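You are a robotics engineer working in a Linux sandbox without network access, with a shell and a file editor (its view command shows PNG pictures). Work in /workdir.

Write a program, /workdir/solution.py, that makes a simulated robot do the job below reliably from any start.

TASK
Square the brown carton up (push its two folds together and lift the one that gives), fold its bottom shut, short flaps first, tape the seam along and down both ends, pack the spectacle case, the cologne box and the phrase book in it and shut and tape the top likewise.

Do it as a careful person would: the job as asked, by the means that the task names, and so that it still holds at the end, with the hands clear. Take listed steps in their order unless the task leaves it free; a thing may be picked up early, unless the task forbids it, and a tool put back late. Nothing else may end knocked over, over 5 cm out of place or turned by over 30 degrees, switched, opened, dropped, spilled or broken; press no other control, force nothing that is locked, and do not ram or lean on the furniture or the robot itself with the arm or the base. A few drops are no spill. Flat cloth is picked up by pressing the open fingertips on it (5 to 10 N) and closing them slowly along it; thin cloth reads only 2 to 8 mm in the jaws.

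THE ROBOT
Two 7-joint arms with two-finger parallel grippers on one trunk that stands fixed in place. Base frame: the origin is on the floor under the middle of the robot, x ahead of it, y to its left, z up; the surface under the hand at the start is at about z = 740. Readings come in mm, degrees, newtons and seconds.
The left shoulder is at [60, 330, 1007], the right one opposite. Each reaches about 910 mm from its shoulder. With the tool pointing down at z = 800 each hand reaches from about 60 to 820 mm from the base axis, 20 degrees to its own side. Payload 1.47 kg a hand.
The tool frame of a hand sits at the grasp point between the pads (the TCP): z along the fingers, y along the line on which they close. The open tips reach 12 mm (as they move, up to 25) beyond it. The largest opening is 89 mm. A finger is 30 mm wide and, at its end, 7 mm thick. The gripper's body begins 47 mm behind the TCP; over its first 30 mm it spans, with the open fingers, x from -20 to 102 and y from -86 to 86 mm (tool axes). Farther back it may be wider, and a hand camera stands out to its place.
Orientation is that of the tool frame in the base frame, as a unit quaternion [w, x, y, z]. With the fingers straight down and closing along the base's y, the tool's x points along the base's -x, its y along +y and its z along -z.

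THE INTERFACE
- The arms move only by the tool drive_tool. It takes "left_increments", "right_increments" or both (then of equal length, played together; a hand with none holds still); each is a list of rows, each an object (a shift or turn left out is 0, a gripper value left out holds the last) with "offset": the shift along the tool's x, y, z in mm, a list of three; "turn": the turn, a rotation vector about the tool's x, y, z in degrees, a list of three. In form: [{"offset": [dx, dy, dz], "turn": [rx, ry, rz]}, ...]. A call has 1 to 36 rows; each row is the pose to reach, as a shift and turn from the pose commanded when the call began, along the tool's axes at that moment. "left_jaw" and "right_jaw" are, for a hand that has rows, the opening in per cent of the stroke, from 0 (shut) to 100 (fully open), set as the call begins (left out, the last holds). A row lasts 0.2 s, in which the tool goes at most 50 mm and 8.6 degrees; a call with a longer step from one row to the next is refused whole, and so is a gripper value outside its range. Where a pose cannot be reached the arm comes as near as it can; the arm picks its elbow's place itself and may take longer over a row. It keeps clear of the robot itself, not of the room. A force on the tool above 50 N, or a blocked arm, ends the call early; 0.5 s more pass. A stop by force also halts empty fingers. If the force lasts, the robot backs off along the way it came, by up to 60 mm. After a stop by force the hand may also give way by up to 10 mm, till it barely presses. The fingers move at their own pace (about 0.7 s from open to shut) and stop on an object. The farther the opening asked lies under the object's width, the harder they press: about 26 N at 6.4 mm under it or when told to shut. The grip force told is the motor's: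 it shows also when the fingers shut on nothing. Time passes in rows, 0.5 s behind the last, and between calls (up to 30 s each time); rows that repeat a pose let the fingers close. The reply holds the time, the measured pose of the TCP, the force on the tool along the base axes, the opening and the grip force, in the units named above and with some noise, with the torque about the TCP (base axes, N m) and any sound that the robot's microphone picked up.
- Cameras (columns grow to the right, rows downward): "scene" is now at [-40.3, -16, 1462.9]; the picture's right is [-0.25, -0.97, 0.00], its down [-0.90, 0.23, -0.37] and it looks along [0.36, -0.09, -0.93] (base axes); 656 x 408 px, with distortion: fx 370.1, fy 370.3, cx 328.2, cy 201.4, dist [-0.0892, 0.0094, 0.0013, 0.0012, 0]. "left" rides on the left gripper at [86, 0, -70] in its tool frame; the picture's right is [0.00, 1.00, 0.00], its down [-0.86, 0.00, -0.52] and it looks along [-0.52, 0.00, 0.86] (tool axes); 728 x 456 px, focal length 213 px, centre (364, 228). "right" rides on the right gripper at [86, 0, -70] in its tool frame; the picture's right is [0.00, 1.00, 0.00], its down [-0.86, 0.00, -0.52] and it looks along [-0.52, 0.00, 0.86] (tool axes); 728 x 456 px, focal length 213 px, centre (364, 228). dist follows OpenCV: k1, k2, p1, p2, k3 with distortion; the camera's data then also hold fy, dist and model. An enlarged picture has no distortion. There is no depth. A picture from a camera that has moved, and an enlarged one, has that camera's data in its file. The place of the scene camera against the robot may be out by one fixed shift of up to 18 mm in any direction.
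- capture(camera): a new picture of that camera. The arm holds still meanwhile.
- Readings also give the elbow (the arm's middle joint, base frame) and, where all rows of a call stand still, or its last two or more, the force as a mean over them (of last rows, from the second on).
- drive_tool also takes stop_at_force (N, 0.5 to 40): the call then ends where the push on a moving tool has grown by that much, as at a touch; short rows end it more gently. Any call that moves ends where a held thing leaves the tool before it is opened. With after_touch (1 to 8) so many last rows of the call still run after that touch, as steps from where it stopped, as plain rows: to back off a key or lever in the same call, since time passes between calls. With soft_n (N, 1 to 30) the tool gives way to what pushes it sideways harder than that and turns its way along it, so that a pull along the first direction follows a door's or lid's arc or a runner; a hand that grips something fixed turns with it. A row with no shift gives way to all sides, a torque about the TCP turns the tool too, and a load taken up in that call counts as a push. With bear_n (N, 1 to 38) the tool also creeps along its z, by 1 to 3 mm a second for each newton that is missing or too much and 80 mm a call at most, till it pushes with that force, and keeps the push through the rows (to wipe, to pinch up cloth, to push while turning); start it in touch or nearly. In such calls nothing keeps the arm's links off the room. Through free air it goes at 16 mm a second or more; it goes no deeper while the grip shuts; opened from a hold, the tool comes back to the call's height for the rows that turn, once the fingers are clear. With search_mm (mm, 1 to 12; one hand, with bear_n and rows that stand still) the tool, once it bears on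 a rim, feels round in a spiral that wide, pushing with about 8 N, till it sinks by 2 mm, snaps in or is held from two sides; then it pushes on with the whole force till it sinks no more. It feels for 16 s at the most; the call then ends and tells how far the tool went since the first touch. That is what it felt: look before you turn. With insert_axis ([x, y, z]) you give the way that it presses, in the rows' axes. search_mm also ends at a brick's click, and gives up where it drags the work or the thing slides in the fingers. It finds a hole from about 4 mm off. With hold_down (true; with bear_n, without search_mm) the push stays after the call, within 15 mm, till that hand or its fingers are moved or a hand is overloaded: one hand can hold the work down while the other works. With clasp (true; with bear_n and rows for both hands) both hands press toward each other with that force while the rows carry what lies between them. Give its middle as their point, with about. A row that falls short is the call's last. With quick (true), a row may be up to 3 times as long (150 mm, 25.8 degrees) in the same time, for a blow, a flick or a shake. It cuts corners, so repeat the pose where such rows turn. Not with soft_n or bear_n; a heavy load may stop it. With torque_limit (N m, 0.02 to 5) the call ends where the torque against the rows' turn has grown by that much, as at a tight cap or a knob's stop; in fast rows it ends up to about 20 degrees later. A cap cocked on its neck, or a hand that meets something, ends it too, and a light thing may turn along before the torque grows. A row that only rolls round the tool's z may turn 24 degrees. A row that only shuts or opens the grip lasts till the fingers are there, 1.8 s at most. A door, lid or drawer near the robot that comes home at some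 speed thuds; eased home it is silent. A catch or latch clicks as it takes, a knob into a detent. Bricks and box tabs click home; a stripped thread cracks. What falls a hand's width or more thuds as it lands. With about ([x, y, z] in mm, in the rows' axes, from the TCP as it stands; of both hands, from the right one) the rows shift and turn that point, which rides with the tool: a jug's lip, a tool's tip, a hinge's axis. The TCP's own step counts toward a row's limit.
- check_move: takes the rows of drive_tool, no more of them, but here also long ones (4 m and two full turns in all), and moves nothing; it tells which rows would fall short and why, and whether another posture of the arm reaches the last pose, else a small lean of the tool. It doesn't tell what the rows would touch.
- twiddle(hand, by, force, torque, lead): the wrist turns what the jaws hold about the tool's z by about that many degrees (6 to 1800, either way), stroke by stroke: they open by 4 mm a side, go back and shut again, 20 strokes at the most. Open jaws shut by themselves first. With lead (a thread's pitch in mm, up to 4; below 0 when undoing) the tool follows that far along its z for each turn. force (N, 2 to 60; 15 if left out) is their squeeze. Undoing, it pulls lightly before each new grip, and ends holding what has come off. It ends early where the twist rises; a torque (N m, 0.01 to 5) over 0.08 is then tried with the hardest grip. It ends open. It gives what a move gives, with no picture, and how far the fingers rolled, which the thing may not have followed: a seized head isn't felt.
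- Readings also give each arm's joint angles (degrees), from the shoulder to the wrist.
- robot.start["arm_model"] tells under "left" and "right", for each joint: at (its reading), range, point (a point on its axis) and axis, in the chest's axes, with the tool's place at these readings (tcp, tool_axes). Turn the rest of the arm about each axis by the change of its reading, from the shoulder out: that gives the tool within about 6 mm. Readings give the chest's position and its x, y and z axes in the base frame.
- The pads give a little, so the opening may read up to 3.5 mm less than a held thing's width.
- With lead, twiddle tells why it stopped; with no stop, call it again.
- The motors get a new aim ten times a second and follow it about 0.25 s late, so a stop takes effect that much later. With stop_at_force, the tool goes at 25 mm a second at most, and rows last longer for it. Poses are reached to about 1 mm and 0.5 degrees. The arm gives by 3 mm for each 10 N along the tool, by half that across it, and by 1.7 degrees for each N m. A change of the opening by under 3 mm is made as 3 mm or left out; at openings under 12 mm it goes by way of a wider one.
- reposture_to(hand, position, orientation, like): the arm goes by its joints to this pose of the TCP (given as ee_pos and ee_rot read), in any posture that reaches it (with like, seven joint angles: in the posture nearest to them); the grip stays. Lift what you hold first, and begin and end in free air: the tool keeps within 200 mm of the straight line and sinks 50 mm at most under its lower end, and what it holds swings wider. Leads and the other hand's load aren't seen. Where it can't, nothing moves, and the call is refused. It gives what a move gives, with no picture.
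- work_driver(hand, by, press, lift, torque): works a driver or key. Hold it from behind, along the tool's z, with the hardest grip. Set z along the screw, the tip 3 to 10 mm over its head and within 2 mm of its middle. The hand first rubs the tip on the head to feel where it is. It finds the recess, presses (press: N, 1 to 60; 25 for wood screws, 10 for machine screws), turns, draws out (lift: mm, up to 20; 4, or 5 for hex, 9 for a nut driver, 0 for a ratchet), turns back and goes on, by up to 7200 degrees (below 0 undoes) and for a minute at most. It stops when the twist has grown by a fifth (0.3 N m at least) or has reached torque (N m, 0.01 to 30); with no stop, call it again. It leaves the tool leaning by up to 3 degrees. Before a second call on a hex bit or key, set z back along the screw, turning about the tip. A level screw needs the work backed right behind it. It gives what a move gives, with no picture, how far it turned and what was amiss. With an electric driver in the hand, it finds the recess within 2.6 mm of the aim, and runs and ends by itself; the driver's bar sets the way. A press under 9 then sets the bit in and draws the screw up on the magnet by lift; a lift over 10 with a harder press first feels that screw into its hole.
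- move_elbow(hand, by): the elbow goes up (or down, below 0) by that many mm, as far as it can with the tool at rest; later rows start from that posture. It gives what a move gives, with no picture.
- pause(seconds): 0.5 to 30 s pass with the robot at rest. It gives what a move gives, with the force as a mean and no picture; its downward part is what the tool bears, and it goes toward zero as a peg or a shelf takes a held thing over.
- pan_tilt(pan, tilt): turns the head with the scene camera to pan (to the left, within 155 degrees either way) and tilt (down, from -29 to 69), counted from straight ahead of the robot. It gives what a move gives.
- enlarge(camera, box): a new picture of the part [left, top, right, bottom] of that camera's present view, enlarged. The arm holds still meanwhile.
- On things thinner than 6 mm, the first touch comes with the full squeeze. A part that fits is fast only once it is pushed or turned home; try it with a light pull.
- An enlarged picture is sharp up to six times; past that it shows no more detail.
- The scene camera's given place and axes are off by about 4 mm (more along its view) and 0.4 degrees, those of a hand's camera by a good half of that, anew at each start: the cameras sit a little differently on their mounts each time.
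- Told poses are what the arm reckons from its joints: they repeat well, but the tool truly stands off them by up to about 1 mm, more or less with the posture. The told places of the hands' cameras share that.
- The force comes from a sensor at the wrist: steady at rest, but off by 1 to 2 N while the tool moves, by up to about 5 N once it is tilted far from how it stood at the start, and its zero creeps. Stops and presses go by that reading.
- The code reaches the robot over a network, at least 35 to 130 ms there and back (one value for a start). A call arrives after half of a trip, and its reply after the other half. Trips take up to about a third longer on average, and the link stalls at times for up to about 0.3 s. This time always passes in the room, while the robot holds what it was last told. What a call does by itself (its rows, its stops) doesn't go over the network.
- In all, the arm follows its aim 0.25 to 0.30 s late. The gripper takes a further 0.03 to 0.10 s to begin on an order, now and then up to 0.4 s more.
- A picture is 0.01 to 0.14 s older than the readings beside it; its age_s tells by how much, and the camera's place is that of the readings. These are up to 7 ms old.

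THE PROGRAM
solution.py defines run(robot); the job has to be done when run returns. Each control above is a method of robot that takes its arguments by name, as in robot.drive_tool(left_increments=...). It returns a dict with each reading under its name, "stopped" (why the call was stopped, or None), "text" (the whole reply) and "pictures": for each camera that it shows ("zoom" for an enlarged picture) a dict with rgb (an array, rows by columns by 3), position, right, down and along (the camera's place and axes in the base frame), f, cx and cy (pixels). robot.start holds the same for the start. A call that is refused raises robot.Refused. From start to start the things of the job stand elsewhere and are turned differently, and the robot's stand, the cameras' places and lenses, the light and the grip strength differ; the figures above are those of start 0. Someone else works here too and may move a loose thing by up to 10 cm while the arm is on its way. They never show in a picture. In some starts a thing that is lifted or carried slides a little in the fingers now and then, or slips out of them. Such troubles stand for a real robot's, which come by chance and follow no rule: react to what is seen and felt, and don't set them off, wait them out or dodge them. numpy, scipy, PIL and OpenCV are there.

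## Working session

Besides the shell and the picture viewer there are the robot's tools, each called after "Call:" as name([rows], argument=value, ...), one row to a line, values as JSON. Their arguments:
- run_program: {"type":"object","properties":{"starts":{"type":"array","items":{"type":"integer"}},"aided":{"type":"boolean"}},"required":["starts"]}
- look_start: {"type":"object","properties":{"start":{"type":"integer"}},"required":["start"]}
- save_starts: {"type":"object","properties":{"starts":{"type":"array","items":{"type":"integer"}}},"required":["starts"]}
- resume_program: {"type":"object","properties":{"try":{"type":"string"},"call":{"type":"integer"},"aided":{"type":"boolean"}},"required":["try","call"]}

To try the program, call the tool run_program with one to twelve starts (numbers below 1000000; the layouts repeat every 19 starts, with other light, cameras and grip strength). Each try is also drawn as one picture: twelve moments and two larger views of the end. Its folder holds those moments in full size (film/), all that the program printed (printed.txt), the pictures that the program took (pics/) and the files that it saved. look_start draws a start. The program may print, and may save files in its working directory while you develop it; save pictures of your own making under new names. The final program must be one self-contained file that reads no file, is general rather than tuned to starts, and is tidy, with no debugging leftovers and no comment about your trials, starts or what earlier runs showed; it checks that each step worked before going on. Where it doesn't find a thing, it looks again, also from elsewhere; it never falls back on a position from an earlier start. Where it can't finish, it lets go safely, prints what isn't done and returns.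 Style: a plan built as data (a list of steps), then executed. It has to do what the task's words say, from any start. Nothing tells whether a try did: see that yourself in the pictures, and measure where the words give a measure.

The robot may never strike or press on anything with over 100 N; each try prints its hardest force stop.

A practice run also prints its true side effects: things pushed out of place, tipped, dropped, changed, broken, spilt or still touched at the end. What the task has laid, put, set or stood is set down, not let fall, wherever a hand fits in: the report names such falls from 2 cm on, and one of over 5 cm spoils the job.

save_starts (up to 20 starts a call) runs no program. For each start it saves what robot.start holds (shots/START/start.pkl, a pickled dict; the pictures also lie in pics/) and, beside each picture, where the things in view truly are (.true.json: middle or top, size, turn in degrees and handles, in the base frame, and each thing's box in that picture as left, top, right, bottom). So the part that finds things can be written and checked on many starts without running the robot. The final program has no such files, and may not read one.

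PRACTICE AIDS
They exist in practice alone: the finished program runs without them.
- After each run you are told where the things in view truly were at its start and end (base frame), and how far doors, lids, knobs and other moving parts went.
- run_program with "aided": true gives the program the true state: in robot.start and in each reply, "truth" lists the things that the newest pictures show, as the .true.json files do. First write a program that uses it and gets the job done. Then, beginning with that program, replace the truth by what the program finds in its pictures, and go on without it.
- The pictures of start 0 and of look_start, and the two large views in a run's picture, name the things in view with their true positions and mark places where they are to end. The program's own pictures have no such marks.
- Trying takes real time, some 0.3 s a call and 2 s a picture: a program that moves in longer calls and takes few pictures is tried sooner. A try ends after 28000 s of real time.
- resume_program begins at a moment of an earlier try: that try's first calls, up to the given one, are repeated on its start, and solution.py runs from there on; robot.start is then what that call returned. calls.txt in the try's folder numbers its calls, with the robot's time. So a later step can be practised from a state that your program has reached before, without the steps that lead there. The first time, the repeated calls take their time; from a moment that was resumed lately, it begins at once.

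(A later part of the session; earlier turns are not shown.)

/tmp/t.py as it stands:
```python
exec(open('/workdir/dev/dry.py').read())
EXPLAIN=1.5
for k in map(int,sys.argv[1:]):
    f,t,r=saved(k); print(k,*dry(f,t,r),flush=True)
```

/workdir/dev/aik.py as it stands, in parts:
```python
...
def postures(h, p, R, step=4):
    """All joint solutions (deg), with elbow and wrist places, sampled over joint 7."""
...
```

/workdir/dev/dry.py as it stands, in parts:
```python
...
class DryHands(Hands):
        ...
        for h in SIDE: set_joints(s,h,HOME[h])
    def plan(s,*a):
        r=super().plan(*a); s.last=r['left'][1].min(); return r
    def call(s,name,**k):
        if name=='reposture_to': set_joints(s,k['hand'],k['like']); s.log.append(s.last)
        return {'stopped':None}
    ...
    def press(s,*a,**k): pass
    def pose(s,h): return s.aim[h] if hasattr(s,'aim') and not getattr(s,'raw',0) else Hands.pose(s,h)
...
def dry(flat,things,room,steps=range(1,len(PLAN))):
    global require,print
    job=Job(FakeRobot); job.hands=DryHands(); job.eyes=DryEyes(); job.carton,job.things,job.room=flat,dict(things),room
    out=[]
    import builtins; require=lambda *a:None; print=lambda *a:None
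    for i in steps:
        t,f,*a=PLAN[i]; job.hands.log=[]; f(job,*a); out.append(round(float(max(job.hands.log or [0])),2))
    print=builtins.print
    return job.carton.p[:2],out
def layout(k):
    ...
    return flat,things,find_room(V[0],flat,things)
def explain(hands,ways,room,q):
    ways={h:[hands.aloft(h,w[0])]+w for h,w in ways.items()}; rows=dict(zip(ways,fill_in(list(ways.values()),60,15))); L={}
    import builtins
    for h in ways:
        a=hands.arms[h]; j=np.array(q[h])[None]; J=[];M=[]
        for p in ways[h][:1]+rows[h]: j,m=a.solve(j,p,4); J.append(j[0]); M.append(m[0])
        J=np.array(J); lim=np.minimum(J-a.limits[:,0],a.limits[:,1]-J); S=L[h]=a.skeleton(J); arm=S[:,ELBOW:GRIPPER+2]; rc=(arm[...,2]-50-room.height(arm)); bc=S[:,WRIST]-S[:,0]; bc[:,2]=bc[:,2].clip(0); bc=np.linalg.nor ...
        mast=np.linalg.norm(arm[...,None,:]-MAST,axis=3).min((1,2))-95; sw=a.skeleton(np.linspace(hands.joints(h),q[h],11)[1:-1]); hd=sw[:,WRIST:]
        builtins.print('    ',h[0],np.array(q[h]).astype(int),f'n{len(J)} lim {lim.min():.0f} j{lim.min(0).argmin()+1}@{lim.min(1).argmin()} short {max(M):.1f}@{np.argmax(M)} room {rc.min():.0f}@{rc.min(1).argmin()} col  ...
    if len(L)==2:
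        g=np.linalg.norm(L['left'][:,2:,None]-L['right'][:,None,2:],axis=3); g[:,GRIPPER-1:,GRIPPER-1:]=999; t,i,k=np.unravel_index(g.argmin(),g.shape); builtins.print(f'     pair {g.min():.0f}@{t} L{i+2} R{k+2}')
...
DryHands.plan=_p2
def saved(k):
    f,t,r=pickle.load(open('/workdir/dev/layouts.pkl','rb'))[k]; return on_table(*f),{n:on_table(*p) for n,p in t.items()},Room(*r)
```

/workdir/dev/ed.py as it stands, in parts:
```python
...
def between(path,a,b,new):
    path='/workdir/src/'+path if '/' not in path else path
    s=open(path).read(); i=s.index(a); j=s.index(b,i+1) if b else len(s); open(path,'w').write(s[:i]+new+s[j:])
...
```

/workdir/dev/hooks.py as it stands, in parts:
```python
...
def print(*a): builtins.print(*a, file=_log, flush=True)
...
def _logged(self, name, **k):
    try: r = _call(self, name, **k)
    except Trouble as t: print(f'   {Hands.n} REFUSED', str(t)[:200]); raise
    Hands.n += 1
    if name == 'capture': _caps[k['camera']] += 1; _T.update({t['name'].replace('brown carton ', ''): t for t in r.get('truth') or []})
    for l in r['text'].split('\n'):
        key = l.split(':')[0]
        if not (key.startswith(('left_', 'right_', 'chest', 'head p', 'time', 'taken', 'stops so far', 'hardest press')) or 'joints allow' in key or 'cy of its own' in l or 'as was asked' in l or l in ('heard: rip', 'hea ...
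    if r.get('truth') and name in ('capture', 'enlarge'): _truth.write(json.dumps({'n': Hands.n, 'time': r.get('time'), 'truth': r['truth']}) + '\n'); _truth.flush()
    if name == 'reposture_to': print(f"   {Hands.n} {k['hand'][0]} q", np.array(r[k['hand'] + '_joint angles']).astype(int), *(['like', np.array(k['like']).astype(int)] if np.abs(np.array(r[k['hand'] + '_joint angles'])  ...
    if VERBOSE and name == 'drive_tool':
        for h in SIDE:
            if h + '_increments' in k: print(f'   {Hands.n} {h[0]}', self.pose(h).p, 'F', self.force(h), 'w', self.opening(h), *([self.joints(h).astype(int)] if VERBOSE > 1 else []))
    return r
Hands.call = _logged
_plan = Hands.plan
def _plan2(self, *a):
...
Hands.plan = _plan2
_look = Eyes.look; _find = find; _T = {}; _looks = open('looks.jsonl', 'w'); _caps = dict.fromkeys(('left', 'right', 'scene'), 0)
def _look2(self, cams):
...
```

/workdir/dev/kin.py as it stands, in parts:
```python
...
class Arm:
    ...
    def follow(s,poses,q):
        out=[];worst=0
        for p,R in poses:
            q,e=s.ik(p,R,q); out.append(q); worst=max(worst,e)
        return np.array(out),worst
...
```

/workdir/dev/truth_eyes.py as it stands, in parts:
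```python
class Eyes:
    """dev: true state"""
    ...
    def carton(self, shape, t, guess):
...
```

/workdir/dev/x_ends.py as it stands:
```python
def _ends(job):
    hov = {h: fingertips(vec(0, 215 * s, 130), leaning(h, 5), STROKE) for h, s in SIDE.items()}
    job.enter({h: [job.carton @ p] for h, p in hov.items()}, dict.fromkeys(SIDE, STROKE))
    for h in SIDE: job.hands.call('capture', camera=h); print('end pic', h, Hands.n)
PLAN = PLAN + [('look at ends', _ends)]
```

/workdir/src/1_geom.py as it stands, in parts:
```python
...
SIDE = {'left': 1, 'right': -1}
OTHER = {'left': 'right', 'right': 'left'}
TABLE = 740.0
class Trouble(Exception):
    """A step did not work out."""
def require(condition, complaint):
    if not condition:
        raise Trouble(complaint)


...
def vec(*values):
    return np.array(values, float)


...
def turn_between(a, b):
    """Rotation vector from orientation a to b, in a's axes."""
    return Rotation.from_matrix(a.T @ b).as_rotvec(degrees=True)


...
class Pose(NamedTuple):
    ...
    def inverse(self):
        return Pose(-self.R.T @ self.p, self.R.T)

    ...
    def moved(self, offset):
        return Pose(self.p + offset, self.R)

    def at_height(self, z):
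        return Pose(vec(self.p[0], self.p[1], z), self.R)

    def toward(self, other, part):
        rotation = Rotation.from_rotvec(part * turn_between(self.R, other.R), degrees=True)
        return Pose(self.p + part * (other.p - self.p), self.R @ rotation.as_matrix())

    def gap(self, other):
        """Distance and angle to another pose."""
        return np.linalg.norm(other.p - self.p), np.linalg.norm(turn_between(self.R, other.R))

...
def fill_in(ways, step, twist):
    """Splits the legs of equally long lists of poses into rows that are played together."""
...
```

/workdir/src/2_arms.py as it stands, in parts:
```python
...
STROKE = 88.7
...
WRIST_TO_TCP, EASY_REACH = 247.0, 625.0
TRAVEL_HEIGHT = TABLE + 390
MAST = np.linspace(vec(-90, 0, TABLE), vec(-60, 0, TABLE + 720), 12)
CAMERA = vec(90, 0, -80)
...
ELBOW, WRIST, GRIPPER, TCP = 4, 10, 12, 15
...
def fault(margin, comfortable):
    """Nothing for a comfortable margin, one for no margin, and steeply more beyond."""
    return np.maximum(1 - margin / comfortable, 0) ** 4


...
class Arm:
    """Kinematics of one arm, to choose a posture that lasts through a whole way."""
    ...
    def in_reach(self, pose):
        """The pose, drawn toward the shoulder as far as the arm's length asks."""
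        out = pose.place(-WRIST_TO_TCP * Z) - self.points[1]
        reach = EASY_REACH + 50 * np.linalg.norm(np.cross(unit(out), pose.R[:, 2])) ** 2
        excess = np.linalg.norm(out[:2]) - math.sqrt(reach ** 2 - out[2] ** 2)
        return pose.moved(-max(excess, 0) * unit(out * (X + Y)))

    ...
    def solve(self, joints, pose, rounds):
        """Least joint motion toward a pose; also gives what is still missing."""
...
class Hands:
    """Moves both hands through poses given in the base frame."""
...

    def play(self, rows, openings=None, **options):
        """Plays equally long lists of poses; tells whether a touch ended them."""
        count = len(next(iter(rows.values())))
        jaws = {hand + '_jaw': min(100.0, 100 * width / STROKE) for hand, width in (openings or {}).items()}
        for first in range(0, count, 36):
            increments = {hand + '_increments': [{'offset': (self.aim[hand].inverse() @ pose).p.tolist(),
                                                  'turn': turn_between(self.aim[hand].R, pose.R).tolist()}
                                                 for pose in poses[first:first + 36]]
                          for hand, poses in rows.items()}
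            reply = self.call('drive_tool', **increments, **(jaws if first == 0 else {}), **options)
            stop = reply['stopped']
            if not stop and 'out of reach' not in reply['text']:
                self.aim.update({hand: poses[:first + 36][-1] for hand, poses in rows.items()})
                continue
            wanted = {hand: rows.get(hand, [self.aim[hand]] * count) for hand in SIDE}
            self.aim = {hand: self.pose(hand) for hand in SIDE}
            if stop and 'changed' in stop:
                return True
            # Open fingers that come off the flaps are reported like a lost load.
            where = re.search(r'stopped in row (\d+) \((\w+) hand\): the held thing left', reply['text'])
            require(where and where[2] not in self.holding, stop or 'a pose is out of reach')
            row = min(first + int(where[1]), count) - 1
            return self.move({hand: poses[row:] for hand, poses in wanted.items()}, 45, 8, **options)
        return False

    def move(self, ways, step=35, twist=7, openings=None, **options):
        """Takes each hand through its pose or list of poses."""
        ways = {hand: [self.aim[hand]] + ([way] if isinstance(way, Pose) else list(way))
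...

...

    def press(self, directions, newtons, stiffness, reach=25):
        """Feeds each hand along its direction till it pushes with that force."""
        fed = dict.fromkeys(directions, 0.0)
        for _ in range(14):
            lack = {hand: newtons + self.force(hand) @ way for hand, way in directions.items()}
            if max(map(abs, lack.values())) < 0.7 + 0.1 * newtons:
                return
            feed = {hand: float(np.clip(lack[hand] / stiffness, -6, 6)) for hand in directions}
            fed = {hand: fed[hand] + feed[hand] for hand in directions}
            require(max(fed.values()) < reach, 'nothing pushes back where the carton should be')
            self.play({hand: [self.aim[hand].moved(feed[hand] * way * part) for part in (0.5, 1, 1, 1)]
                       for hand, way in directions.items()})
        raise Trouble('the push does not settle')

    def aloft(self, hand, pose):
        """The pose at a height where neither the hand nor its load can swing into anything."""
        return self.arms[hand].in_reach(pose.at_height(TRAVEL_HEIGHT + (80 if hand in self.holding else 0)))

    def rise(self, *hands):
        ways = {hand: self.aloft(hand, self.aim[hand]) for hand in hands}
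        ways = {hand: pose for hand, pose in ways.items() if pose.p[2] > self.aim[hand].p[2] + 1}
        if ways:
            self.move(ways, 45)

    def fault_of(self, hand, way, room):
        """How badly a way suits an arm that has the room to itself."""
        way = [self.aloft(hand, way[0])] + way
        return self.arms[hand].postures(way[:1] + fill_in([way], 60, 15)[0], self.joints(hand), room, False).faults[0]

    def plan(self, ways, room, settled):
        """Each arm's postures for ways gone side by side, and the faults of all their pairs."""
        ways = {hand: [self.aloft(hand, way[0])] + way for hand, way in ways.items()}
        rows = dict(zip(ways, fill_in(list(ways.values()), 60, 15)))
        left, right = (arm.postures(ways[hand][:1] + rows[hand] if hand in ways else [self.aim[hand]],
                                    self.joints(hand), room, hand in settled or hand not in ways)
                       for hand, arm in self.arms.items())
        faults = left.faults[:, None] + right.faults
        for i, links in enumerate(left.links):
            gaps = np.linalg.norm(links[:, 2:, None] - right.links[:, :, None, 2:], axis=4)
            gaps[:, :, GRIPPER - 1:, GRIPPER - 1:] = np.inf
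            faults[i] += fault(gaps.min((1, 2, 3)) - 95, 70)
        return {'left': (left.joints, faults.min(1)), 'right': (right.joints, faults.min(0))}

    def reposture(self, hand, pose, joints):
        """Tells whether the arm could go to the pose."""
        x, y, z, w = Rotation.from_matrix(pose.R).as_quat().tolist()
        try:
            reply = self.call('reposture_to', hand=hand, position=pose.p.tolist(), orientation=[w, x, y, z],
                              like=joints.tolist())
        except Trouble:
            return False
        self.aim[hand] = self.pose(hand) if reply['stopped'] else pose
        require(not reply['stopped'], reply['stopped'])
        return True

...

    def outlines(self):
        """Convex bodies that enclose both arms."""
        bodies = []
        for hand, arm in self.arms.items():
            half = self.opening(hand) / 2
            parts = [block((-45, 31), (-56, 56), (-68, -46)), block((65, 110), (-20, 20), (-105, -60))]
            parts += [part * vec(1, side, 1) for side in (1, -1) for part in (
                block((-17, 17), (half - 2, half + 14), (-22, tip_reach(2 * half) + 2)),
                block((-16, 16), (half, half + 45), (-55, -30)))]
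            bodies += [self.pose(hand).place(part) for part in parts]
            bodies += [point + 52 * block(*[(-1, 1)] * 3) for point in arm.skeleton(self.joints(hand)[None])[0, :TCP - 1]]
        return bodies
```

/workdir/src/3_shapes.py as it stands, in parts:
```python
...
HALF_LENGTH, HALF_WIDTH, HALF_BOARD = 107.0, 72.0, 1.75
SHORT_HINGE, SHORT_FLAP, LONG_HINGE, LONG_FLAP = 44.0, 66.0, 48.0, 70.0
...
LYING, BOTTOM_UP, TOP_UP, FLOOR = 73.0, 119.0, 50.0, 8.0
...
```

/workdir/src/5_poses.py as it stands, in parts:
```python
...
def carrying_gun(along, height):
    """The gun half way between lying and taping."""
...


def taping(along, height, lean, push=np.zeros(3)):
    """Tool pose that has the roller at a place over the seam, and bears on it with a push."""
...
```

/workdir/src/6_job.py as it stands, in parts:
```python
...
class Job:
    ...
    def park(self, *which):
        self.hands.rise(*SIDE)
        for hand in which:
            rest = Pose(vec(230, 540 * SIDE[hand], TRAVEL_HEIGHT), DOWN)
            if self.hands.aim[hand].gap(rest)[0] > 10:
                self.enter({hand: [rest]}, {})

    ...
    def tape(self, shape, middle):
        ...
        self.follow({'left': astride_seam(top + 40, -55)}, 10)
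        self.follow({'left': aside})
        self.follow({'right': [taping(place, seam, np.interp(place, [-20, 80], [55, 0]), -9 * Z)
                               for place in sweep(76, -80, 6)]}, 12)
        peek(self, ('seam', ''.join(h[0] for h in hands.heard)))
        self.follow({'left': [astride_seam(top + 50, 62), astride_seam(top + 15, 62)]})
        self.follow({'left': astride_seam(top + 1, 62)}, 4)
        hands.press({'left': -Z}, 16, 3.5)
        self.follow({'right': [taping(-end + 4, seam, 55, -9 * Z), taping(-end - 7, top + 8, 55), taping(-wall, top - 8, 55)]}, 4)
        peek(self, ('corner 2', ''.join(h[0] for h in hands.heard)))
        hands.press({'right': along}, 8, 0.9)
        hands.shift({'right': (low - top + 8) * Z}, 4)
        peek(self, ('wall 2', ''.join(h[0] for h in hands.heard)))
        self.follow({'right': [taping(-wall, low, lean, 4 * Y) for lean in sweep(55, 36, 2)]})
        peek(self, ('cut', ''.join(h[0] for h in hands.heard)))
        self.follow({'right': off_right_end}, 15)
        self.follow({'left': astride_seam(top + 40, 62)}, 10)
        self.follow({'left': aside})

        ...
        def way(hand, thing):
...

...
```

```bash
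cd /workdir && dev/do <<'E'
between(A,"    def aloft(self, hand, pose):","    def outlines",'''    def aloft(self, hand, pose):
        """The pose at a height where neither the hand nor its load can swing into anything, and that on its own side."""
        over = pose.at_height(TRAVEL_HEIGHT + (80 if hand in self.holding else 0))
        intrusion = max(0, ELBOW_ROOM - SIDE[hand] * (pose.p[1] - MIDLINE))
        return [self.arms[hand].in_reach(over.moved(aside * SIDE[hand] * Y)) for aside in (0, intrusion)]

    def withdraw(self):
        """Takes both hands straight up and then apart."""
        ways = {hand: self.aloft(hand, self.aim[hand]) for hand in SIDE}
        ways = {hand: way for hand, way in ways.items() if self.aim[hand].gap(way[-1])[0] > 2}
        if ways:
            self.move(ways, 45)

    def rows_from_aloft(self, ways):
        ways = {hand: self.aloft(hand, way[0])[::-1] + way for hand, way in ways.items()}
        return {hand: way[:1] + rows for (hand, way), rows in zip(ways.items(), fill_in(list(ways.values()), 60, 15))}

    def fault_of(self, hand, way, room):
        """How badly a way suits an arm that has the room to itself."""
        return self.arms[hand].postures(self.rows_from_aloft({hand: way})[hand], self.joints(hand), room, False).faults[0]

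    def rank_postures(self, hand, rows, room, settled):
        """An arm's postures for rows that are played beside the other arm's, and their faults."""
        own, other = (self.arms[side].postures(rows.get(side, [self.aim[side]]), self.joints(side), room, fixed)
                      for side, fixed in ((hand, False), (OTHER[hand], OTHER[hand] in settled)))
        faults = own.faults.copy()
        for i, links in enumerate(own.links):
            gaps = np.linalg.norm(links[:, 2:, None] - other.links[:, :, None, 2:], axis=4)
            gaps[:, :, GRIPPER - 1:, GRIPPER - 1:] = np.inf
            faults[i] += np.min(fault(gaps.min((1, 2, 3)) - 95, 70) + other.faults - other.faults.min())
        return own.joints, faults

    def reposture(self, hand, pose, joints):
        """Tells whether the arm could go to the pose."""
        x, y, z, w = Rotation.from_matrix(pose.R).as_quat().tolist()
        try:
            reply = self.call('reposture_to', hand=hand, position=pose.p.tolist(), orientation=[w, x, y, z],
                              like=joints.tolist())
        except Trouble:
            return False
        self.aim[hand] = self.pose(hand) if reply['stopped'] else pose
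        require(not reply['stopped'], reply['stopped'])
        return True

    def falling_short(self, rows):
        """The hands that could not play their rows to the end."""
        picks = np.unique(np.linspace(0, len(next(iter(rows.values()))) - 1, 36).round().astype(int))
        verdict = self.call('check_move', **self.increments({hand: [rows[hand][i] for i in picks] for hand in rows}))['text']
        return [hand for hand in rows if f'{hand} hand would fall short' in verdict]

    def begin(self, ways, room):
        """Brings hands high over the first poses of their ways, in postures that last all along."""
        self.withdraw()
        rows, tried = self.rows_from_aloft(ways), {hand: [] for hand in ways}
        unfit = list(ways)
        for _ in range(5):
            for hand in unfit.copy():
                joints, faults = self.rank_postures(hand, rows, room, SIDE.keys() - set(unfit))
                faults += sum(0.5 * (np.abs(joints - earlier).max(1) < 25) for earlier in tried[hand])
                tried[hand].append(joints[faults.argmin()])
                if self.reposture(hand, rows[hand][0], tried[hand][-1]):
                    unfit.remove(hand)
            unfit = unfit or self.falling_short(rows)
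            if not unfit:
                self.move({hand: self.aloft(hand, way[0])[0] for hand, way in ways.items()}, 45)
                return
        raise Trouble(f'the {unfit[0]} arm has no posture for it')

''')
between(A,"    def play(self","            reply = self.call('drive_tool'",'''    def increments(self, rows):
        return {hand + '_increments': [{'offset': (self.aim[hand].inverse() @ pose).p.tolist(),
                                        'turn': turn_between(self.aim[hand].R, pose.R).tolist()} for pose in poses]
                for hand, poses in rows.items()}

    def play(self, rows, openings=None, **options):
        """Plays equally long lists of poses; tells whether a touch ended them."""
        count = len(next(iter(rows.values())))
        jaws = {hand + '_jaw': min(100.0, 100 * width / STROKE) for hand, width in (openings or {}).items()}
        for first in range(0, count, 36):
            increments = self.increments({hand: poses[first:first + 36] for hand, poses in rows.items()})
''')
sub(A,"TRAVEL_HEIGHT = TABLE + 390\n","TRAVEL_HEIGHT, MIDLINE, ELBOW_ROOM = TABLE + 390, -230.0, 220.0\n")
sub(A,"def press(self, directions, newtons, stiffness, reach=25):","def press(self, directions, newtons, stiffness, reach=25):")
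sub(J,"        self.hands.rise(*SIDE)\n        for hand in which:","        self.hands.withdraw()\n        for hand in which:")
sub(J,"        hands.rise(*SIDE)\n","        hands.withdraw()\n")
sub(J,'''        self.follow({'right': [taping(-end + 4, seam, 55, -9 * Z), taping(-end - 7, top + 8, 55), taping(-wall, top - 8, 55)]}, 4)
''','''        self.follow({'right': [taping(-wall, seam, 55, -9 * Z), taping(-wall - 10, top + 4, 55), taping(-wall - 10, top - 8, 55)]}, 4)
''')
sub(J,"hands.press({'right': along}, 8, 0.9)","hands.press({'right': along}, 8, 0.8, 45)")
H='/workdir/dev/hooks.py'
between(H,"_plan = Hands.plan","_look = Eyes.look",'''_plan = Hands.rank_postures
def _plan2(self, *a):
    r = _plan(self, *a); Arm.last = r[1].min(); return r
Hands.rank_postures = _plan2
''')
sub(H,"'tool changed' in l)","'tool changed' in l or l == 'every row is in reach')")
D='/workdir/dev/dry.py'
between(D,"    def plan(s,*a):","    def call",'''    def rank_postures(s,*a):
        r=super().rank_postures(*a); s.last=r[1].min(); return r
    def falling_short(s,rows):
        for h,r in rows.items():
            g=np.array([a.gap(b) for a,b in zip(r,r[1:])]).sum(0); s.longest=np.maximum(getattr(s,'longest',0),g)
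        return []
''')
between(D,"def explain","def saved","")
sub(D,"return job.carton.p[:2],out","return job.carton.p[:2],job.hands.longest,out")
E
sed -i 's/EXPLAIN=1.5//' /tmp/t.py 2>/dev/null; cat > dev/t_dry.py <<'E'
exec(open('/workdir/dev/dry.py').read())
for k in map(int,sys.argv[1:]):
    f,t,r=saved(k); print(k,*dry(f,t,r),flush=True)
E
python3 dev/t_dry.py 1 2 8 11 > /tmp/a.txt & python3 dev/t_dry.py 12 15 16 18 > /tmp/b.txt; wait; cat /tmp/a.txt /tmp/b.txt
```

```text
1 [ 380. -200.] [1784.9  178.6] [0.1, 0.15, 0.87, 0.15, 0.74, 0.31, 0.68, 0.37, 0.69, 0.11, 0.11, 0.11, 0.05, 0.39, 0.78, 0.29, 0.69, 0.14]
2 [ 380. -250.] [1528.1  178.6] [0.11, 0.16, 0.3, 0.16, 0.67, 0.37, 0.6, 0.19, 0.36, 0.08, 0.11, 0.12, 0.15, 0.28, 0.63, 0.44, 0.6, 0.14]
8 [ 380. -210.] [1636.6  178.6] [0.1, 0.15, 0.43, 0.16, 0.7, 0.32, 0.63, 0.17, 0.59, 0.08, 0.11, 0.05, 0.14, 0.28, 0.68, 0.51, 0.62, 0.14]
11 [ 390. -210.] [1520.7  178.6] [0.13, 0.17, 0.32, 0.18, 0.7, 0.3, 0.6, 0.18, 0.52, 0.08, 0.09, 0.1, 0.21, 0.34, 0.63, 0.43, 0.59, 0.14]
12 [ 380. -210.] [1381.4  178.6] [0.13, 0.18, 0.43, 0.15, 0.64, 0.43, 0.61, 0.26, 0.57, 0.08, 0.11, 0.04, 0.17, 0.43, 0.62, 0.46, 0.61, 0.14]
15 [ 400. -230.] [1486.3  178.6] [0.15, 0.16, 0.22, 0.16, 0.64, 0.41, 0.64, 0.18, 0.38, 0.08, 0.12, 0.03, 0.12, 0.28, 0.6, 0.43, 0.63, 0.14]
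16 [ 380. -210.] [1531.   178.6] [0.12, 0.17, 0.38, 0.16, 0.63, 0.42, 0.64, 0.2, 0.59, 0.08, 0.11, 0.05, 0.11, 0.28, 0.57, 0.44, 0.64, 0.14]
18 [ 370. -210.] [1423.9  178.6] [0.09, 0.18, 0.3, 0.16, 0.69, 0.29, 0.61, 0.25, 0.65, 0.07, 0.11, 0.11, 0.16, 0.34, 0.64, 0.43, 0.61, 0.14]
```

```bash
cd /workdir && dev/build extra=dev/x_ends.py
```

```text
(no output)
```

Call:
run_program(starts=[21,22,24,30], aided=true)

```text
start 21: the program ran to its end; ended at 692 s after 364 calls; force stops 0; side effects: lost gun is still touched; picture: runs/046_start21/film.png
truly, at the start (base frame, mm): brown carton middle [458.0, -249.0, 742.0], turned -92.0 degrees; spectacle case middle [412.0, 34.0, 757.0], turned -180.0 degrees; brown carton inside top [416.0, -247.0, 813.0], turned -92.0 degrees; cologne box middle [402.0, -61.0, 758.0], turned -86.0 degrees; phrase book middle [602.0, 9.0, 753.0], turned 153.0 degrees; brown carton back wall middle [452.0, -388.0, 751.0], turned to 178.0 degrees (shut 90.0, open 0.0); brown carton back bottom flap middle [368.0, -385.0, 751.0], turned to 0.0 degrees (shut 90.0, open 0.0); brown carton back top flap middle [536.0, -392.0, 751.0], turned to 0.0 degrees (shut 90.0, open 0.0); brown carton front bottom flap middle [374.0, -245.0, 742.0], turned to 0.0 degrees (shut 90.0, open 0.0); brown carton left wall middle [459.0, -213.0, 748.0], turned to 2.0 degrees (shut 90.0, open 0.0); brown carton left bottom flap middle [379.0, -210.0, 748.0], turned to 0.0 degrees (shut 90.0, open 0.0); brown carton front top flap middle [541.0, -252.0, 742.0], turned to 0.0 degrees (shut 90.0, open 0.0); brown carton left top flap middle [539.0, -217.0, 748.0], turned to 0.0 degrees (shut 90.0, open 0.0); red tape gun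 middle [587.0, -620.0, 769.0], turned -5.0 degrees
truly, at the end (base frame, mm): brown carton middle [456.0, -245.0, 790.0], turned -89.0 degrees; cologne box middle [384.0, -200.0, 799.0], turned -179.0 degrees; phrase book middle [382.0, -306.0, 794.0], turned -180.0 degrees; red tape gun middle [587.0, -617.0, 1206.0], turned -4.0 degrees; brown carton left top flap middle [385.0, -178.0, 835.0], turned to 88.7 degrees (shut 90.0, open 0.0); brown carton back top flap middle [341.0, -253.0, 860.0], turned to 52.9 degrees (shut 90.0, open 0.0); brown carton left wall middle [382.0, -143.0, 790.0], turned to 87.2 degrees (shut 90.0, open 0.0); brown carton front top flap middle [427.0, -246.0, 860.0], turned to 52.8 degrees (shut 90.0, open 0.0); brown carton back wall middle [312.0, -254.0, 790.0], turned to 92.8 degrees (shut 90.0, open 0.0); brown carton left bottom flap middle [385.0, -178.0, 746.0], turned to 89.8 degrees (shut 90.0, open 0.0); brown carton right top flap middle [384.0, -321.0, 835.0], turned to 88.7 degrees (shut 90.0, open 0.0)
truly, parts that move: brown carton back wall turns from 90 (shut) to 0 (open) degrees: 178 at the start, 52.9 to 178 on the way, 92.8 at the end; brown carton back bottom flap turns from 90 (shut) to 0 (open) degrees: 0 at the start, 0 to 90.5 on the way, 90.1 at the end; brown carton back top flap turns from 90 (shut) to 0 (open) degrees: 0 at the start, -85.1 to 90.3 on the way, 52.9 at the end; brown carton front bottom flap turns from 90 (shut) to 0 (open) degrees: 0 at the start, 0 to 90.5 on the way, 90.1 at the end; brown carton left wall turns from 90 (shut) to 0 (open) degrees: 2 at the start, 2 to 127.1 on the way, 87.2 at the end; brown carton left bottom flap turns from 90 (shut) to 0 (open) degrees: 0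 at the start, 0 to 162.8 on the way, 89.8 at the end; brown carton front top flap turns from 90 (shut) to 0 (open) degrees: 0 at the start, -87.8 to 90.3 on the way, 52.8 at the end; brown carton left top flap turns from 90 (shut) to 0 (open) degrees: 0 at the start, 0 to 102.7 on the way, 88.7 at the end

start 22: the program ran to its end; ended at 244 s after 128 calls; force stops 0; side effects: lost gun is still touched; picture: runs/046_start22/film.png
truly, at the start (base frame, mm): brown carton middle [379.0, -158.0, 742.0], turned -102.0 degrees; spectacle case middle [364.0, 185.0, 757.0], turned -34.0 degrees; brown carton inside top [337.0, -150.0, 813.0], turned -102.0 degrees; cologne box middle [506.0, 60.0, 758.0], turned -98.0 degrees; phrase book middle [618.0, 166.0, 753.0], turned 23.0 degrees; brown carton back top flap middle [433.0, -312.0, 751.0], turned to 0.0 degrees (shut 90.0, open 0.0); carton leaflet middle [765.0, -123.0, 873.0], turned -85.0 degrees; brown carton front top flap middle [461.0, -175.0, 742.0], turned to 0.0 degrees (shut 90.0, open 0.0); brown carton left top flap middle [464.0, -140.0, 748.0], turned to 0.0 degrees (shut 90.0, open 0.0); brown carton back wall middle [351.0, -295.0, 751.0], turned to 178.0 degrees (shut 90.0, open 0.0); red tape gun middle [445.0, -539.0, 769.0], turned 15.0 degrees; brown carton left wall middle [386.0, -124.0, 748.0], turned to 2.0 degrees (shut 90.0, open 0.0); brown carton back bottom flap middle [269.0, -279.0, 751.0], turned to 0.0 degrees (shut 90.0, open 0.0); brown carton front bottom flap middle [296.0, -142.0, 742.0], turned to 0.0 degrees (shut 90.0, open 0.0); brown carton left bottom flap middle [307.0, -108.0, 748.0], turned to 0.0 degrees (shut 90.0, open 0.0);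 grey paperback book middle [780.0, 420.0, 1055.0], turned -84.0 degrees
truly, at the end (base frame, mm): brown carton middle [305.0, -241.0, 859.0], turned -91.0 degrees; spectacle case middle [364.0, 185.0, 757.0], turned -34.0 degrees; brown carton inside top [377.0, -243.0, 901.0], turned -91.0 degrees; cologne box middle [506.0, 60.0, 758.0], turned -98.0 degrees; phrase book middle [618.0, 166.0, 753.0], turned 23.0 degrees; red tape gun middle [446.0, -540.0, 1205.0], turned 16.0 degrees; brown carton left bottom flap middle [376.0, -175.0, 901.0], turned to 93.4 degrees (shut 90.0, open 0.0); brown carton front bottom flap middle [333.0, -242.0, 929.0], turned to 53.0 degrees (shut 90.0, open 0.0); brown carton left wall middle [379.0, -139.0, 859.0], turned to 87.2 degrees (shut 90.0, open 0.0); brown carton back bottom flap middle [420.0, -250.0, 928.0], turned to 53.3 degrees (shut 90.0, open 0.0); brown carton left top flap middle [379.0, -139.0, 779.0], turned to 0.0 degrees (shut 90.0, open 0.0); brown carton right bottom flap middle [377.0, -318.0, 898.0], turned to 98.9 degrees (shut 90.0, open 0.0); brown carton back wall middle [448.0, -251.0, 859.0], turned to 92.8 degrees (shut 90.0, open 0.0); brown carton right wall middle [375.0, -353.0, 859.0], turned to 87.2 degrees (shut 90.0, open 0.0); brown carton front top flap middle [305.0, -241.0, 775.0], turned to 0.1 degrees (shut 90.0, open 0.0)
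truly, parts that move: brown carton back top flap turns from 90 (shut) to 0 (open) degrees: 0 at the start, 0 to 1.2 on the way, 0.7 at the end; brown carton front top flap turns from 90 (shut) to 0 (open) degrees: 0 at the start, -0.4 to 0.1 on the way, 0.1 at the end; brown carton left top flap turns from 90 (shut) to 0 (open) degrees: 0 at the start, 0 to 0 on the way, 0 at the end; brown carton back wall turns from 90 (shut) to 0 (open) degrees: 178 at the start, 53 to 178 on the way, 92.8 at the end; brown carton left wall turns from 90 (shut) to 0 (open) degrees: 2 at the start, 2 to 127 on the way, 87.2 at the end; brown carton back bottom flap turns from 90 (shut) to 0 (open) degrees: 0 at the start, 0 to 90.6 on the way, 53.3 at the end; brown carton front bottom flap turns from 90 (shut) to 0 (open) degrees: 0 at the start, 0 to 90 on the way, 53 at the end; brown carton left bottom flap turns from 90 (shut) to 0 (open) degrees: 0 at the start, 0 to 160.6 on the way, 93.4 at the end

start 24: the program ran to its end; ended at 249 s after 131 calls; force stops 0; side effects: lost gun is still touched; picture: runs/046_start24/film.png
truly, at the start (base frame, mm): brown carton middle [478.0, -163.0, 742.0], turned -102.0 degrees; spectacle case middle [456.0, 157.0, 757.0], turned 7.0 degrees; brown carton inside top [436.0, -154.0, 813.0], turned -102.0 degrees; cologne box middle [421.0, 33.0, 758.0], turned 18.0 degrees; phrase book middle [576.0, 36.0, 753.0], turned -139.0 degrees; brown carton back bottom flap middle [366.0, -282.0, 751.0], turned to 0.0 degrees (shut 90.0, open 0.0); brown carton back wall middle [448.0, -300.0, 751.0], turned to 178.0 degrees (shut 90.0, open 0.0); brown carton front bottom flap middle [396.0, -145.0, 742.0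], turned to 0.0 degrees (shut 90.0, open 0.0); brown carton left bottom flap middle [407.0, -112.0, 748.0], turned to 0.0 degrees (shut 90.0, open 0.0); brown carton left wall middle [485.0, -129.0, 748.0], turned to 2.0 degrees (shut 90.0, open 0.0); brown carton back top flap middle [530.0, -318.0, 751.0], turned to 0.0 degrees (shut 90.0, open 0.0); brown carton front top flap middle [560.0, -181.0, 742.0], turned to 0.0 degrees (shut 90.0, open 0.0); brown carton left top flap middle [563.0, -146.0, 748.0], turned to 0.0 degrees (shut 90.0, open 0.0); grey paperback book middle [730.0, 370.0, 1055.0], turned -84.0 degrees; front half of the grey paperback book middle [730.0, 370.0, 1064.0], turned to -0.0 degrees (shut 0.0, open 180.0); cover of the grey paperback book middle [730.0, 370.0, 1069.0], turned to -0.0 degrees (shut 0.0, open 180.0)
truly, at the end (base frame, mm): brown carton middle [304.0, -240.0, 859.0], turned -93.0 degrees; spectacle case middle [456.0, 157.0, 757.0], turned 7.0 degrees; brown carton inside top [375.0, -244.0, 901.0], turned -93.0 degrees; cologne box middle [421.0, 33.0, 758.0], turned 18.0 degrees; phrase book middle [576.0, 36.0, 753.0], turned -139.0 degrees; red tape gun middle [397.0, -562.0, 1206.0], turned 11.0 degrees; brown carton left bottom flap middle [377.0, -176.0, 901.0], turned to 93.5 degrees (shut 90.0, open 0.0); brown carton front bottom flap middle [332.0, -242.0, 929.0], turned to 52.7 degrees (shut 90.0, open 0.0); brown carton left wall middle [381.0, -141.0, 859.0], turned to 87.3 degrees (shut 90.0, open 0.0); brown carton back bottom flap middle [418.0, -253.0, 928.0], turned to 53.4 degrees (shut 90.0, open 0.0); brown carton left top flap middle [381.0, -141.0, 779.0], turned to 0.0 degrees (shut 90.0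, open 0.0); brown carton right bottom flap middle [373.0, -319.0, 898.0], turned to 99.2 degrees (shut 90.0, open 0.0); brown carton back wall middle [447.0, -254.0, 859.0], turned to 92.7 degrees (shut 90.0, open 0.0); brown carton right wall middle [370.0, -354.0, 859.0], turned to 87.3 degrees (shut 90.0, open 0.0); brown carton front top flap middle [304.0, -240.0, 775.0], turned to 0.9 degrees (shut 90.0, open 0.0)
truly, parts that move: brown carton back bottom flap turns from 90 (shut) to 0 (open) degrees: 0 at the start, 0 to 90.7 on the way, 53.4 at the end; brown carton back wall turns from 90 (shut) to 0 (open) degrees: 178 at the start, 53.1 to 178 on the way, 92.7 at the end; brown carton front bottom flap turns from 90 (shut) to 0 (open) degrees: 0 at the start, 0 to 89.6 on the way, 52.7 at the end; brown carton left bottom flap turns from 90 (shut) to 0 (open) degrees: 0 at the start, 0 to 160.2 on the way, 93.5 at the end; brown carton left wall turns from 90 (shut) to 0 (open) degrees: 2 at the start, 2 to 126.9 on the way, 87.3 at the end; brown carton back top flap turns from 90 (shut) to 0 (open) degrees: 0 at the start, -0.4 to 0.3 on the way, 0.1 at the end; brown carton front top flap turns from 90 (shut) to 0 (open) degrees: 0 at the start, 0 to 1.3 on the way, 0.9 at the end; brown carton left top flap turns from 90 (shut) to 0 (open) degrees: 0 at the start, 0 to 0 on the way, 0 at the end

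start 30: the program ran to its end; ended at 247 s after 135 calls; force stops 0; side effects: lost gun is still touched; picture: runs/046_start30/film.png
truly, at the start (base frame, mm): spectacle case middle [409.0, 49.0, 757.0], turned 21.0 degrees; brown carton inside top [535.0, -175.0, 813.0], turned -104.0 degrees; cologne box middle [612.0, 78.0, 758.0], turned 24.0 degrees; phrase book middle [738.0, 97.0, 753.0], turned -7.0 degrees; brown carton back bottom flap middle [462.0, -301.0, 751.0], turned to 0.0 degrees (shut 90.0, open 0.0); brown carton front bottom flap middle [495.0, -165.0, 742.0], turned to 0.0 degrees (shut 90.0, open 0.0); brown carton back wall middle [543.0, -321.0, 751.0], turned to 178.0 degrees (shut 90.0, open 0.0); brown carton left bottom flap middle [507.0, -132.0, 748.0], turned to 0.0 degrees (shut 90.0, open 0.0); brown carton left wall middle [584.0, -151.0, 748.0], turned to 2.0 degrees (shut 90.0, open 0.0); brown carton back top flap middle [625.0, -341.0, 751.0], turned to 0.0 degrees (shut 90.0, open 0.0); brown carton front top flap middle [658.0, -205.0, 742.0], turned to 0.0 degrees (shut 90.0, open 0.0); brown carton left top flap middle [662.0, -170.0, 748.0], turned to 0.0 degrees (shut 90.0, open 0.0); red tape gun middle [531.0, -552.0, 769.0], turned 12.0 degrees
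truly, at the end (base frame, mm): brown carton middle [318.0, -239.0, 859.0], turned -95.0 degrees; spectacle case middle [409.0, 49.0, 757.0], turned 21.0 degrees; brown carton inside top [389.0, -245.0, 901.0], turned -95.0 degrees; cologne box middle [612.0, 78.0, 758.0], turned 24.0 degrees; phrase book middle [738.0, 97.0, 753.0], turned -7.0 degrees; red tape gun middle [531.0, -548.0, 1206.0], turned 12.0 degrees; brown carton left bottom flap middle [393.0, -177.0, 896.0], turned to 100.9 degrees (shut 90.0, open 0.0); brown carton front bottom flap middle [346.0, -242.0, 929.0], turned to 53.1 degrees (shut 90.0, open 0.0); brown carton left wall middle [398.0, -142.0, 859.0], turned to 87.2 degrees (shut 90.0, open 0.0); brown carton back bottom flap middle [432.0, -256.0, 928.0], turned to 53.4 degrees (shut 90.0, open 0.0); brown carton left top flap middle [398.0, -142.0, 779.0], turned to 0.0 degrees (shut 90.0, open 0.0); brown carton right bottom flap middle [385.0, -320.0, 896.0], turned to 100.9 degrees (shut 90.0, open 0.0); brown carton back wall middle [460.0, -258.0, 859.0], turned to 92.8 degrees (shut 90.0, open 0.0); brown carton front top flap middle [318.0, -239.0, 775.0], turned to 0.5 degrees (shut 90.0, open 0.0); brown carton right wall middle [380.0, -355.0, 859.0], turned to 87.2 degrees (shut 90.0, open 0.0)
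truly, parts that move: brown carton back bottom flap turns from 90 (shut) to 0 (open) degrees: 0 at the start, 0 to 90.7 on the way, 53.4 at the end; brown carton front bottom flap turns from 90 (shut) to 0 (open) degrees: 0 at the start, 0 to 90.2 on the way, 53.1 at the end; brown carton back wall turns from 90 (shut) to 0 (open) degrees: 178 at the start, 52.2 to 178 on the way, 92.8 at the end; brown carton left bottom flap turns from 90 (shut) to 0 (open) degrees: 0 at the start, 0 to 163 on the way, 100.9 at the end; brown carton left wall turns from 90 (shut) to 0 (open) degrees: 2 at the start, 2 to 127.8 on the way, 87.2 at the end; brown carton back top flap turns from 90 (shut) to 0 (open) degrees: 0 at the start, 0 to 1.1 on the way, 0.7 at the end; brown carton front top flap turns from 90 (shut) to 0 (open) degrees: 0 at the start, 0 to 0.6 on the way, 0.5 at the end; brown carton left top flap turns from 90 (shut) to 0 (open) degrees: 0 at the start, 0 to 0 on the way, 0 at the end
```

```bash
cd /workdir; dev/m 46
```

```text
##### 046_start21
 [6] 120 REFUSED reposture_to was refused: it found no way there; nothing moved
 [6] 121 REFUSED reposture_to was refused: it found no way there; nothing moved
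 [6] peek ('cut', 'rrrrrrrrrrrrrrrrs') wall 8
 [14] 327 >> stopped in row 3 (right hand): the held thing left the tool; the commanded pose is now the measured one
 [16] 355 REFUSED reposture_to was refused: it found no way there; nothing moved
 [16] 356 REFUSED reposture_to was refused: it found no way there; nothing moved
 [16] 356 REFUSED reposture_to was refused: it found no way there; nothing moved
 [16] 356 REFUSED reposture_to was refused: it found no way there; nothing moved
 [16] 356 REFUSED reposture_to was refused: it found no way there; nothing moved
 [16] at ['tape:1080', 'enter:834', 'begin:402']
 [16] Could not tape the top: the right arm has no posture for it.
  last: peek  wall 87 ? B 89 ? ? ? T 88 88 52 52 [456, -245, 790] -89 90 | step 16
##### 046_start22
 [0] see phrase book [s] at [614.8 165.2] -59.7 bend 0 misfit 0.02 moved 401 err [-3.2 -0.8] 7.3
 [6] 121 REFUSED reposture_to was refused: it found no way there; nothing moved
 [6] 122 REFUSED reposture_to was refused: it found no way there; nothing moved
 [6] 122 REFUSED reposture_to was refused: it found no way there; nothing moved
 [6] 122 REFUSED reposture_to was refused: it found no way there; nothing moved
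 [6] 122 REFUSED reposture_to was refused: it found no way there; nothing moved
 [6] at ['tape:1080', 'enter:834', 'begin:402']
 [6] Could not tape the bottom: the right arm has no posture for it.
  last: peek  wall 87 87 B 93 98 53 53 T 0 ? 0 ? [305, -241, 859] -91 90 | step 6
##### 046_start24
 [6] 124 REFUSED reposture_to was refused: it found no way there; nothing moved
 [6] 125 REFUSED reposture_to was refused: it found no way there; nothing moved
 [6] 125 REFUSED reposture_to was refused: it found no way there; nothing moved
 [6] 125 REFUSED reposture_to was refused: it found no way there; nothing moved
 [6] 125 REFUSED reposture_to was refused: it found no way there; nothing moved
 [6] at ['tape:1080', 'enter:834', 'begin:402']
 [6] Could not tape the bottom: the right arm has no posture for it.
  last: peek  wall 87 87 B 93 99 52 53 T 0 ? 0 ? [304, -240, 859] -93 90 | step 6
##### 046_start30
 [6] 128 REFUSED reposture_to was refused: it found no way there; nothing moved
 [6] 129 REFUSED reposture_to was refused: it found no way there; nothing moved
 [6] 129 REFUSED reposture_to was refused: it found no way there; nothing moved
 [6] 129 REFUSED reposture_to was refused: it found no way there; nothing moved
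 [6] 129 REFUSED reposture_to was refused: it found no way there; nothing moved
 [6] at ['tape:1080', 'enter:834', 'begin:402']
 [6] Could not tape the bottom: the right arm has no posture for it.
  last: peek  wall 87 87 B 100 100 53 53 T 0 ? 0 ? [318, -239, 859] -95 90 | step 6
```

```bash
cd /workdir && grep -A12 "== 5" runs/046_start2[12]/log.txt | cut -c1-150; grep -A8 "== 15" runs/046_start21/log.txt | cut -c1-150
cat > /tmp/x.py <<'E'
def _exp(job):
    h = job.hands; R = h.robot
    h.holding['right'] = 'tape gun'; h.withdraw()
    print('L', h.pose('left').p, h.joints('left'), 'R', h.pose('right').p, h.joints('right'))
    top = BOTTOM_UP + LONG_HINGE + HALF_BOARD
    e = h.aloft('right', job.carton @ carrying_gun(-180, top + 85))[1]; home = h.aim['right']; q0 = h.joints('right')
    def tr(tag, e, like=True):
        q = q0[None]
        for p in fill_in([[home, e]], 20, 5)[0]: q = h.arms['right'].solve(q, p, 4)[0]
        q = q[0]; x, y, z, w = Rotation.from_matrix(e.R).as_quat().tolist()
        try:
            r = R.reposture_to(hand='right', position=e.p.tolist(), orientation=[w, x, y, z], **({'like': q.tolist()} if like else {})); print(tag, e.p, 'ok', q, r['right_joint angles']); h.reply = r; h.aim['right'] = h.pose('right')
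            h.move({'right': home}, 45); print('     back', h.joints('right'))
        except R.Refused as t: print(tag, e.p, q, t)
    tr('entry', e); tr('same', home); tr('half', home.toward(e, .5)); tr('shift only', Pose(e.p, home.R)); tr('turn only', Pose(home.p, e.R))
    for d in (vec(0, -60, 0), vec(0, 0, -50), vec(0, 0, 50), vec(50, 0, 0), vec(-50, 0, 0), vec(0, 0, -100)): tr('entry', e.moved(d))
PLAN = [('exp', _exp)]
E
dev/build from=46:6 s=22 extra=/tmp/x.py
```

```text
runs/046_start21/log.txt:== 5 take the tape gun call 107 t 224
runs/046_start21/log.txt-   109 r q [ 101   13 -145  117   49   47  -65] fault 0.68
runs/046_start21/log.txt-   see tape gun [r] at [ 723.3 -679.1] -4.2 bend 4 misfit 0.03 moved 12 err [-1.2  1.3] 0.8
runs/046_start21/log.txt-   peek  wall 87 87 B 95 95 52 53 T 0 0 ? 1 [310, -257, 859] -91 90
runs/046_start21/log.txt-== 6 tape the bottom call 119 t 244
runs/046_start21/log.txt-   120 REFUSED reposture_to was refused: it found no way there; nothing moved
runs/046_start21/log.txt-   121 l q [ 45 -53  15 159   3  16  11] fault 0.46
runs/046_start21/log.txt-   121 REFUSED reposture_to was refused: it found no way there; nothing moved
runs/046_start21/log.txt-   122 r q [ 34 -28 -35  96 -16 107  -2] fault 0.30
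runs/046_start21/log.txt-   see bottom folded [lr] at [ 379.4 -262.1] -1.1 bend 3 misfit 0.05 moved 1 err [-2.6 -1.1] -0.1
runs/046_start21/log.txt-   145 >> heard: rip, rip
runs/046_start21/log.txt-   peek ('wall 1', 'rrr') wall 87 87 B 95 95 90 90 T 0 ? 0 ? [309, -258, 859] -91 90 FL [ 0.4 -1.6 15.1] FR [ 0.6  6.1 -0.9]
runs/046_start21/log.txt-   peek ('up', 4) wall 87 87 B 95 95 90 90 T 0 ? 0 ? [309, -258, 859] -91 90 FL [-0.3 -0.5 14.8] FR [0.2 3.1 2.4]
--
runs/046_start22/log.txt:== 5 take the tape gun call 108 t 218
runs/046_start22/log.txt-   110 r q [  70   34 -143  124   64   90  -97] fault 0.68
runs/046_start22/log.txt-   see tape gun [r] at [ 593.9 -550.3] 16.1 bend 26 misfit 0.03 moved 9 err [-1.  -2.4] 1.1
runs/046_start22/log.txt-   peek  wall 87 87 B 93 98 53 53 T ? 0 0 0 [305, -241, 859] -91 90
runs/046_start22/log.txt-== 6 tape the bottom call 120 t 235
runs/046_start22/log.txt-   121 REFUSED reposture_to was refused: it found no way there; nothing moved
runs/046_start22/log.txt-   122 l q [ 44 -54  16 159   2  16  12] fault 0.34
runs/046_start22/log.txt-   122 REFUSED reposture_to was refused: it found no way there; nothing moved
runs/046_start22/log.txt-   122 REFUSED reposture_to was refused: it found no way there; nothing moved
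runs/046_start22/log.txt-   122 REFUSED reposture_to was refused: it found no way there; nothing moved
runs/046_start22/log.txt-   122 REFUSED reposture_to was refused: it found no way there; nothing moved
runs/046_start22/log.txt-   at ['tape:1080', 'enter:834', 'begin:402']
runs/046_start22/log.txt-   peek  wall 87 87 B 93 98 53 53 T 0 ? 0 ? [305, -241, 859] -91 90
== 15 take the tape gun call 342 t 667
   344 r q [  99   12 -143  116   49   45  -64] fault 0.63
   see tape gun [r] at [ 724.3 -675.9] -3.5 bend 49 misfit 0.03 moved 3 err [-1.8  1. ] 0.5
   peek  wall 87 87 B 89 89 90 90 T 88 88 52 52 [456, -245, 790] -89 90
== 16 tape the top call 354 t 683
   355 REFUSED reposture_to was refused: it found no way there; nothing moved
   356 l q [ 32 -58  30 157  37  20 -13] fault 0.44
   356 REFUSED reposture_to was refused: it found no way there; nothing moved
   356 REFUSED reposture_to was refused: it found no way there; nothing moved
resume 046_start22 120
```

Call:
resume_program(try="046_start22", call=120, aided=true)

```text
start 22: the program ran to its end; ended at 276 s after 23 calls; force stops 0; side effects: none; picture: runs/047_start22/film.png
truly, at the start (base frame, mm): brown carton middle [379.0, -158.0, 742.0], turned -102.0 degrees; spectacle case middle [364.0, 185.0, 757.0], turned -34.0 degrees; brown carton inside top [337.0, -150.0, 813.0], turned -102.0 degrees; cologne box middle [506.0, 60.0, 758.0], turned -98.0 degrees; phrase book middle [618.0, 166.0, 753.0], turned 23.0 degrees; brown carton back top flap middle [433.0, -312.0, 751.0], turned to 0.0 degrees (shut 90.0, open 0.0); carton leaflet middle [765.0, -123.0, 873.0], turned -85.0 degrees; brown carton front top flap middle [461.0, -175.0, 742.0], turned to 0.0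 degrees (shut 90.0, open 0.0); brown carton left top flap middle [464.0, -140.0, 748.0], turned to 0.0 degrees (shut 90.0, open 0.0); brown carton back wall middle [351.0, -295.0, 751.0], turned to 178.0 degrees (shut 90.0, open 0.0); red tape gun middle [445.0, -539.0, 769.0], turned 15.0 degrees; brown carton left wall middle [386.0, -124.0, 748.0], turned to 2.0 degrees (shut 90.0, open 0.0); brown carton back bottom flap middle [269.0, -279.0, 751.0], turned to 0.0 degrees (shut 90.0, open 0.0); brown carton front bottom flap middle [296.0, -142.0, 742.0], turned to 0.0 degrees (shut 90.0, open 0.0); brown carton left bottom flap middle [307.0, -108.0, 748.0], turned to 0.0 degrees (shut 90.0, open 0.0); grey paperback book middle [780.0, 420.0, 1055.0], turned -84.0 degrees
truly, at the end (base frame, mm): brown carton middle [305.0, -241.0, 859.0], turned -91.0 degrees; spectacle case middle [364.0, 185.0, 757.0], turned -34.0 degrees; brown carton inside top [377.0, -243.0, 901.0], turned -91.0 degrees; cologne box middle [506.0, 60.0, 758.0], turned -98.0 degrees; phrase book middle [618.0, 166.0, 753.0], turned 23.0 degrees; brown carton left bottom flap middle [376.0, -175.0, 901.0], turned to 93.4 degrees (shut 90.0, open 0.0); brown carton left wall middle [379.0, -139.0, 859.0], turned to 87.2 degrees (shut 90.0, open 0.0); brown carton front bottom flap middle [333.0, -242.0, 929.0], turned to 53.0 degrees (shut 90.0, open 0.0); brown carton back bottom flap middle [420.0, -250.0, 928.0], turned to 53.3 degrees (shut 90.0, open 0.0); brown carton left top flap middle [379.0, -139.0, 779.0], turned to 0.0 degrees (shut 90.0, open 0.0); brown carton back wall middle [448.0, -251.0, 859.0], turned to 92.8 degrees (shut 90.0, open 0.0); brown carton right bottom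 flap middle [377.0, -318.0, 898.0], turned to 98.9 degrees (shut 90.0, open 0.0); brown carton right wall middle [375.0, -353.0, 859.0], turned to 87.2 degrees (shut 90.0, open 0.0); brown carton front top flap middle [305.0, -241.0, 775.0], turned to 0.1 degrees (shut 90.0, open 0.0); red tape gun middle [354.0, -641.0, 769.0], turned 47.0 degrees; brown carton back top flap middle [448.0, -251.0, 775.0], turned to 0.7 degrees (shut 90.0, open 0.0)
truly, parts that move: brown carton back top flap turns from 90 (shut) to 0 (open) degrees: 0 at the start, 0 to 1.2 on the way, 0.7 at the end; brown carton front top flap turns from 90 (shut) to 0 (open) degrees: 0 at the start, -0.4 to 0.1 on the way, 0.1 at the end; brown carton left top flap turns from 90 (shut) to 0 (open) degrees: 0 at the start, 0 to 0 on the way, 0 at the end; brown carton back wall turns from 90 (shut) to 0 (open) degrees: 178 at the start, 53 to 178 on the way, 92.8 at the end; brown carton left wall turns from 90 (shut) to 0 (open) degrees: 2 at the start, 2 to 127 on the way, 87.2 at the end; brown carton back bottom flap turns from 90 (shut) to 0 (open) degrees: 0 at the start, 0 to 90.6 on the way, 53.3 at the end; brown carton front bottom flap turns from 90 (shut) to 0 (open) degrees: 0 at the start, 0 to 90 on the way, 53 at the end; brown carton left bottom flap turns from 90 (shut) to 0 (open) degrees: 0 at the start, 0 to 160.6 on the way, 93.4 at the end
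```

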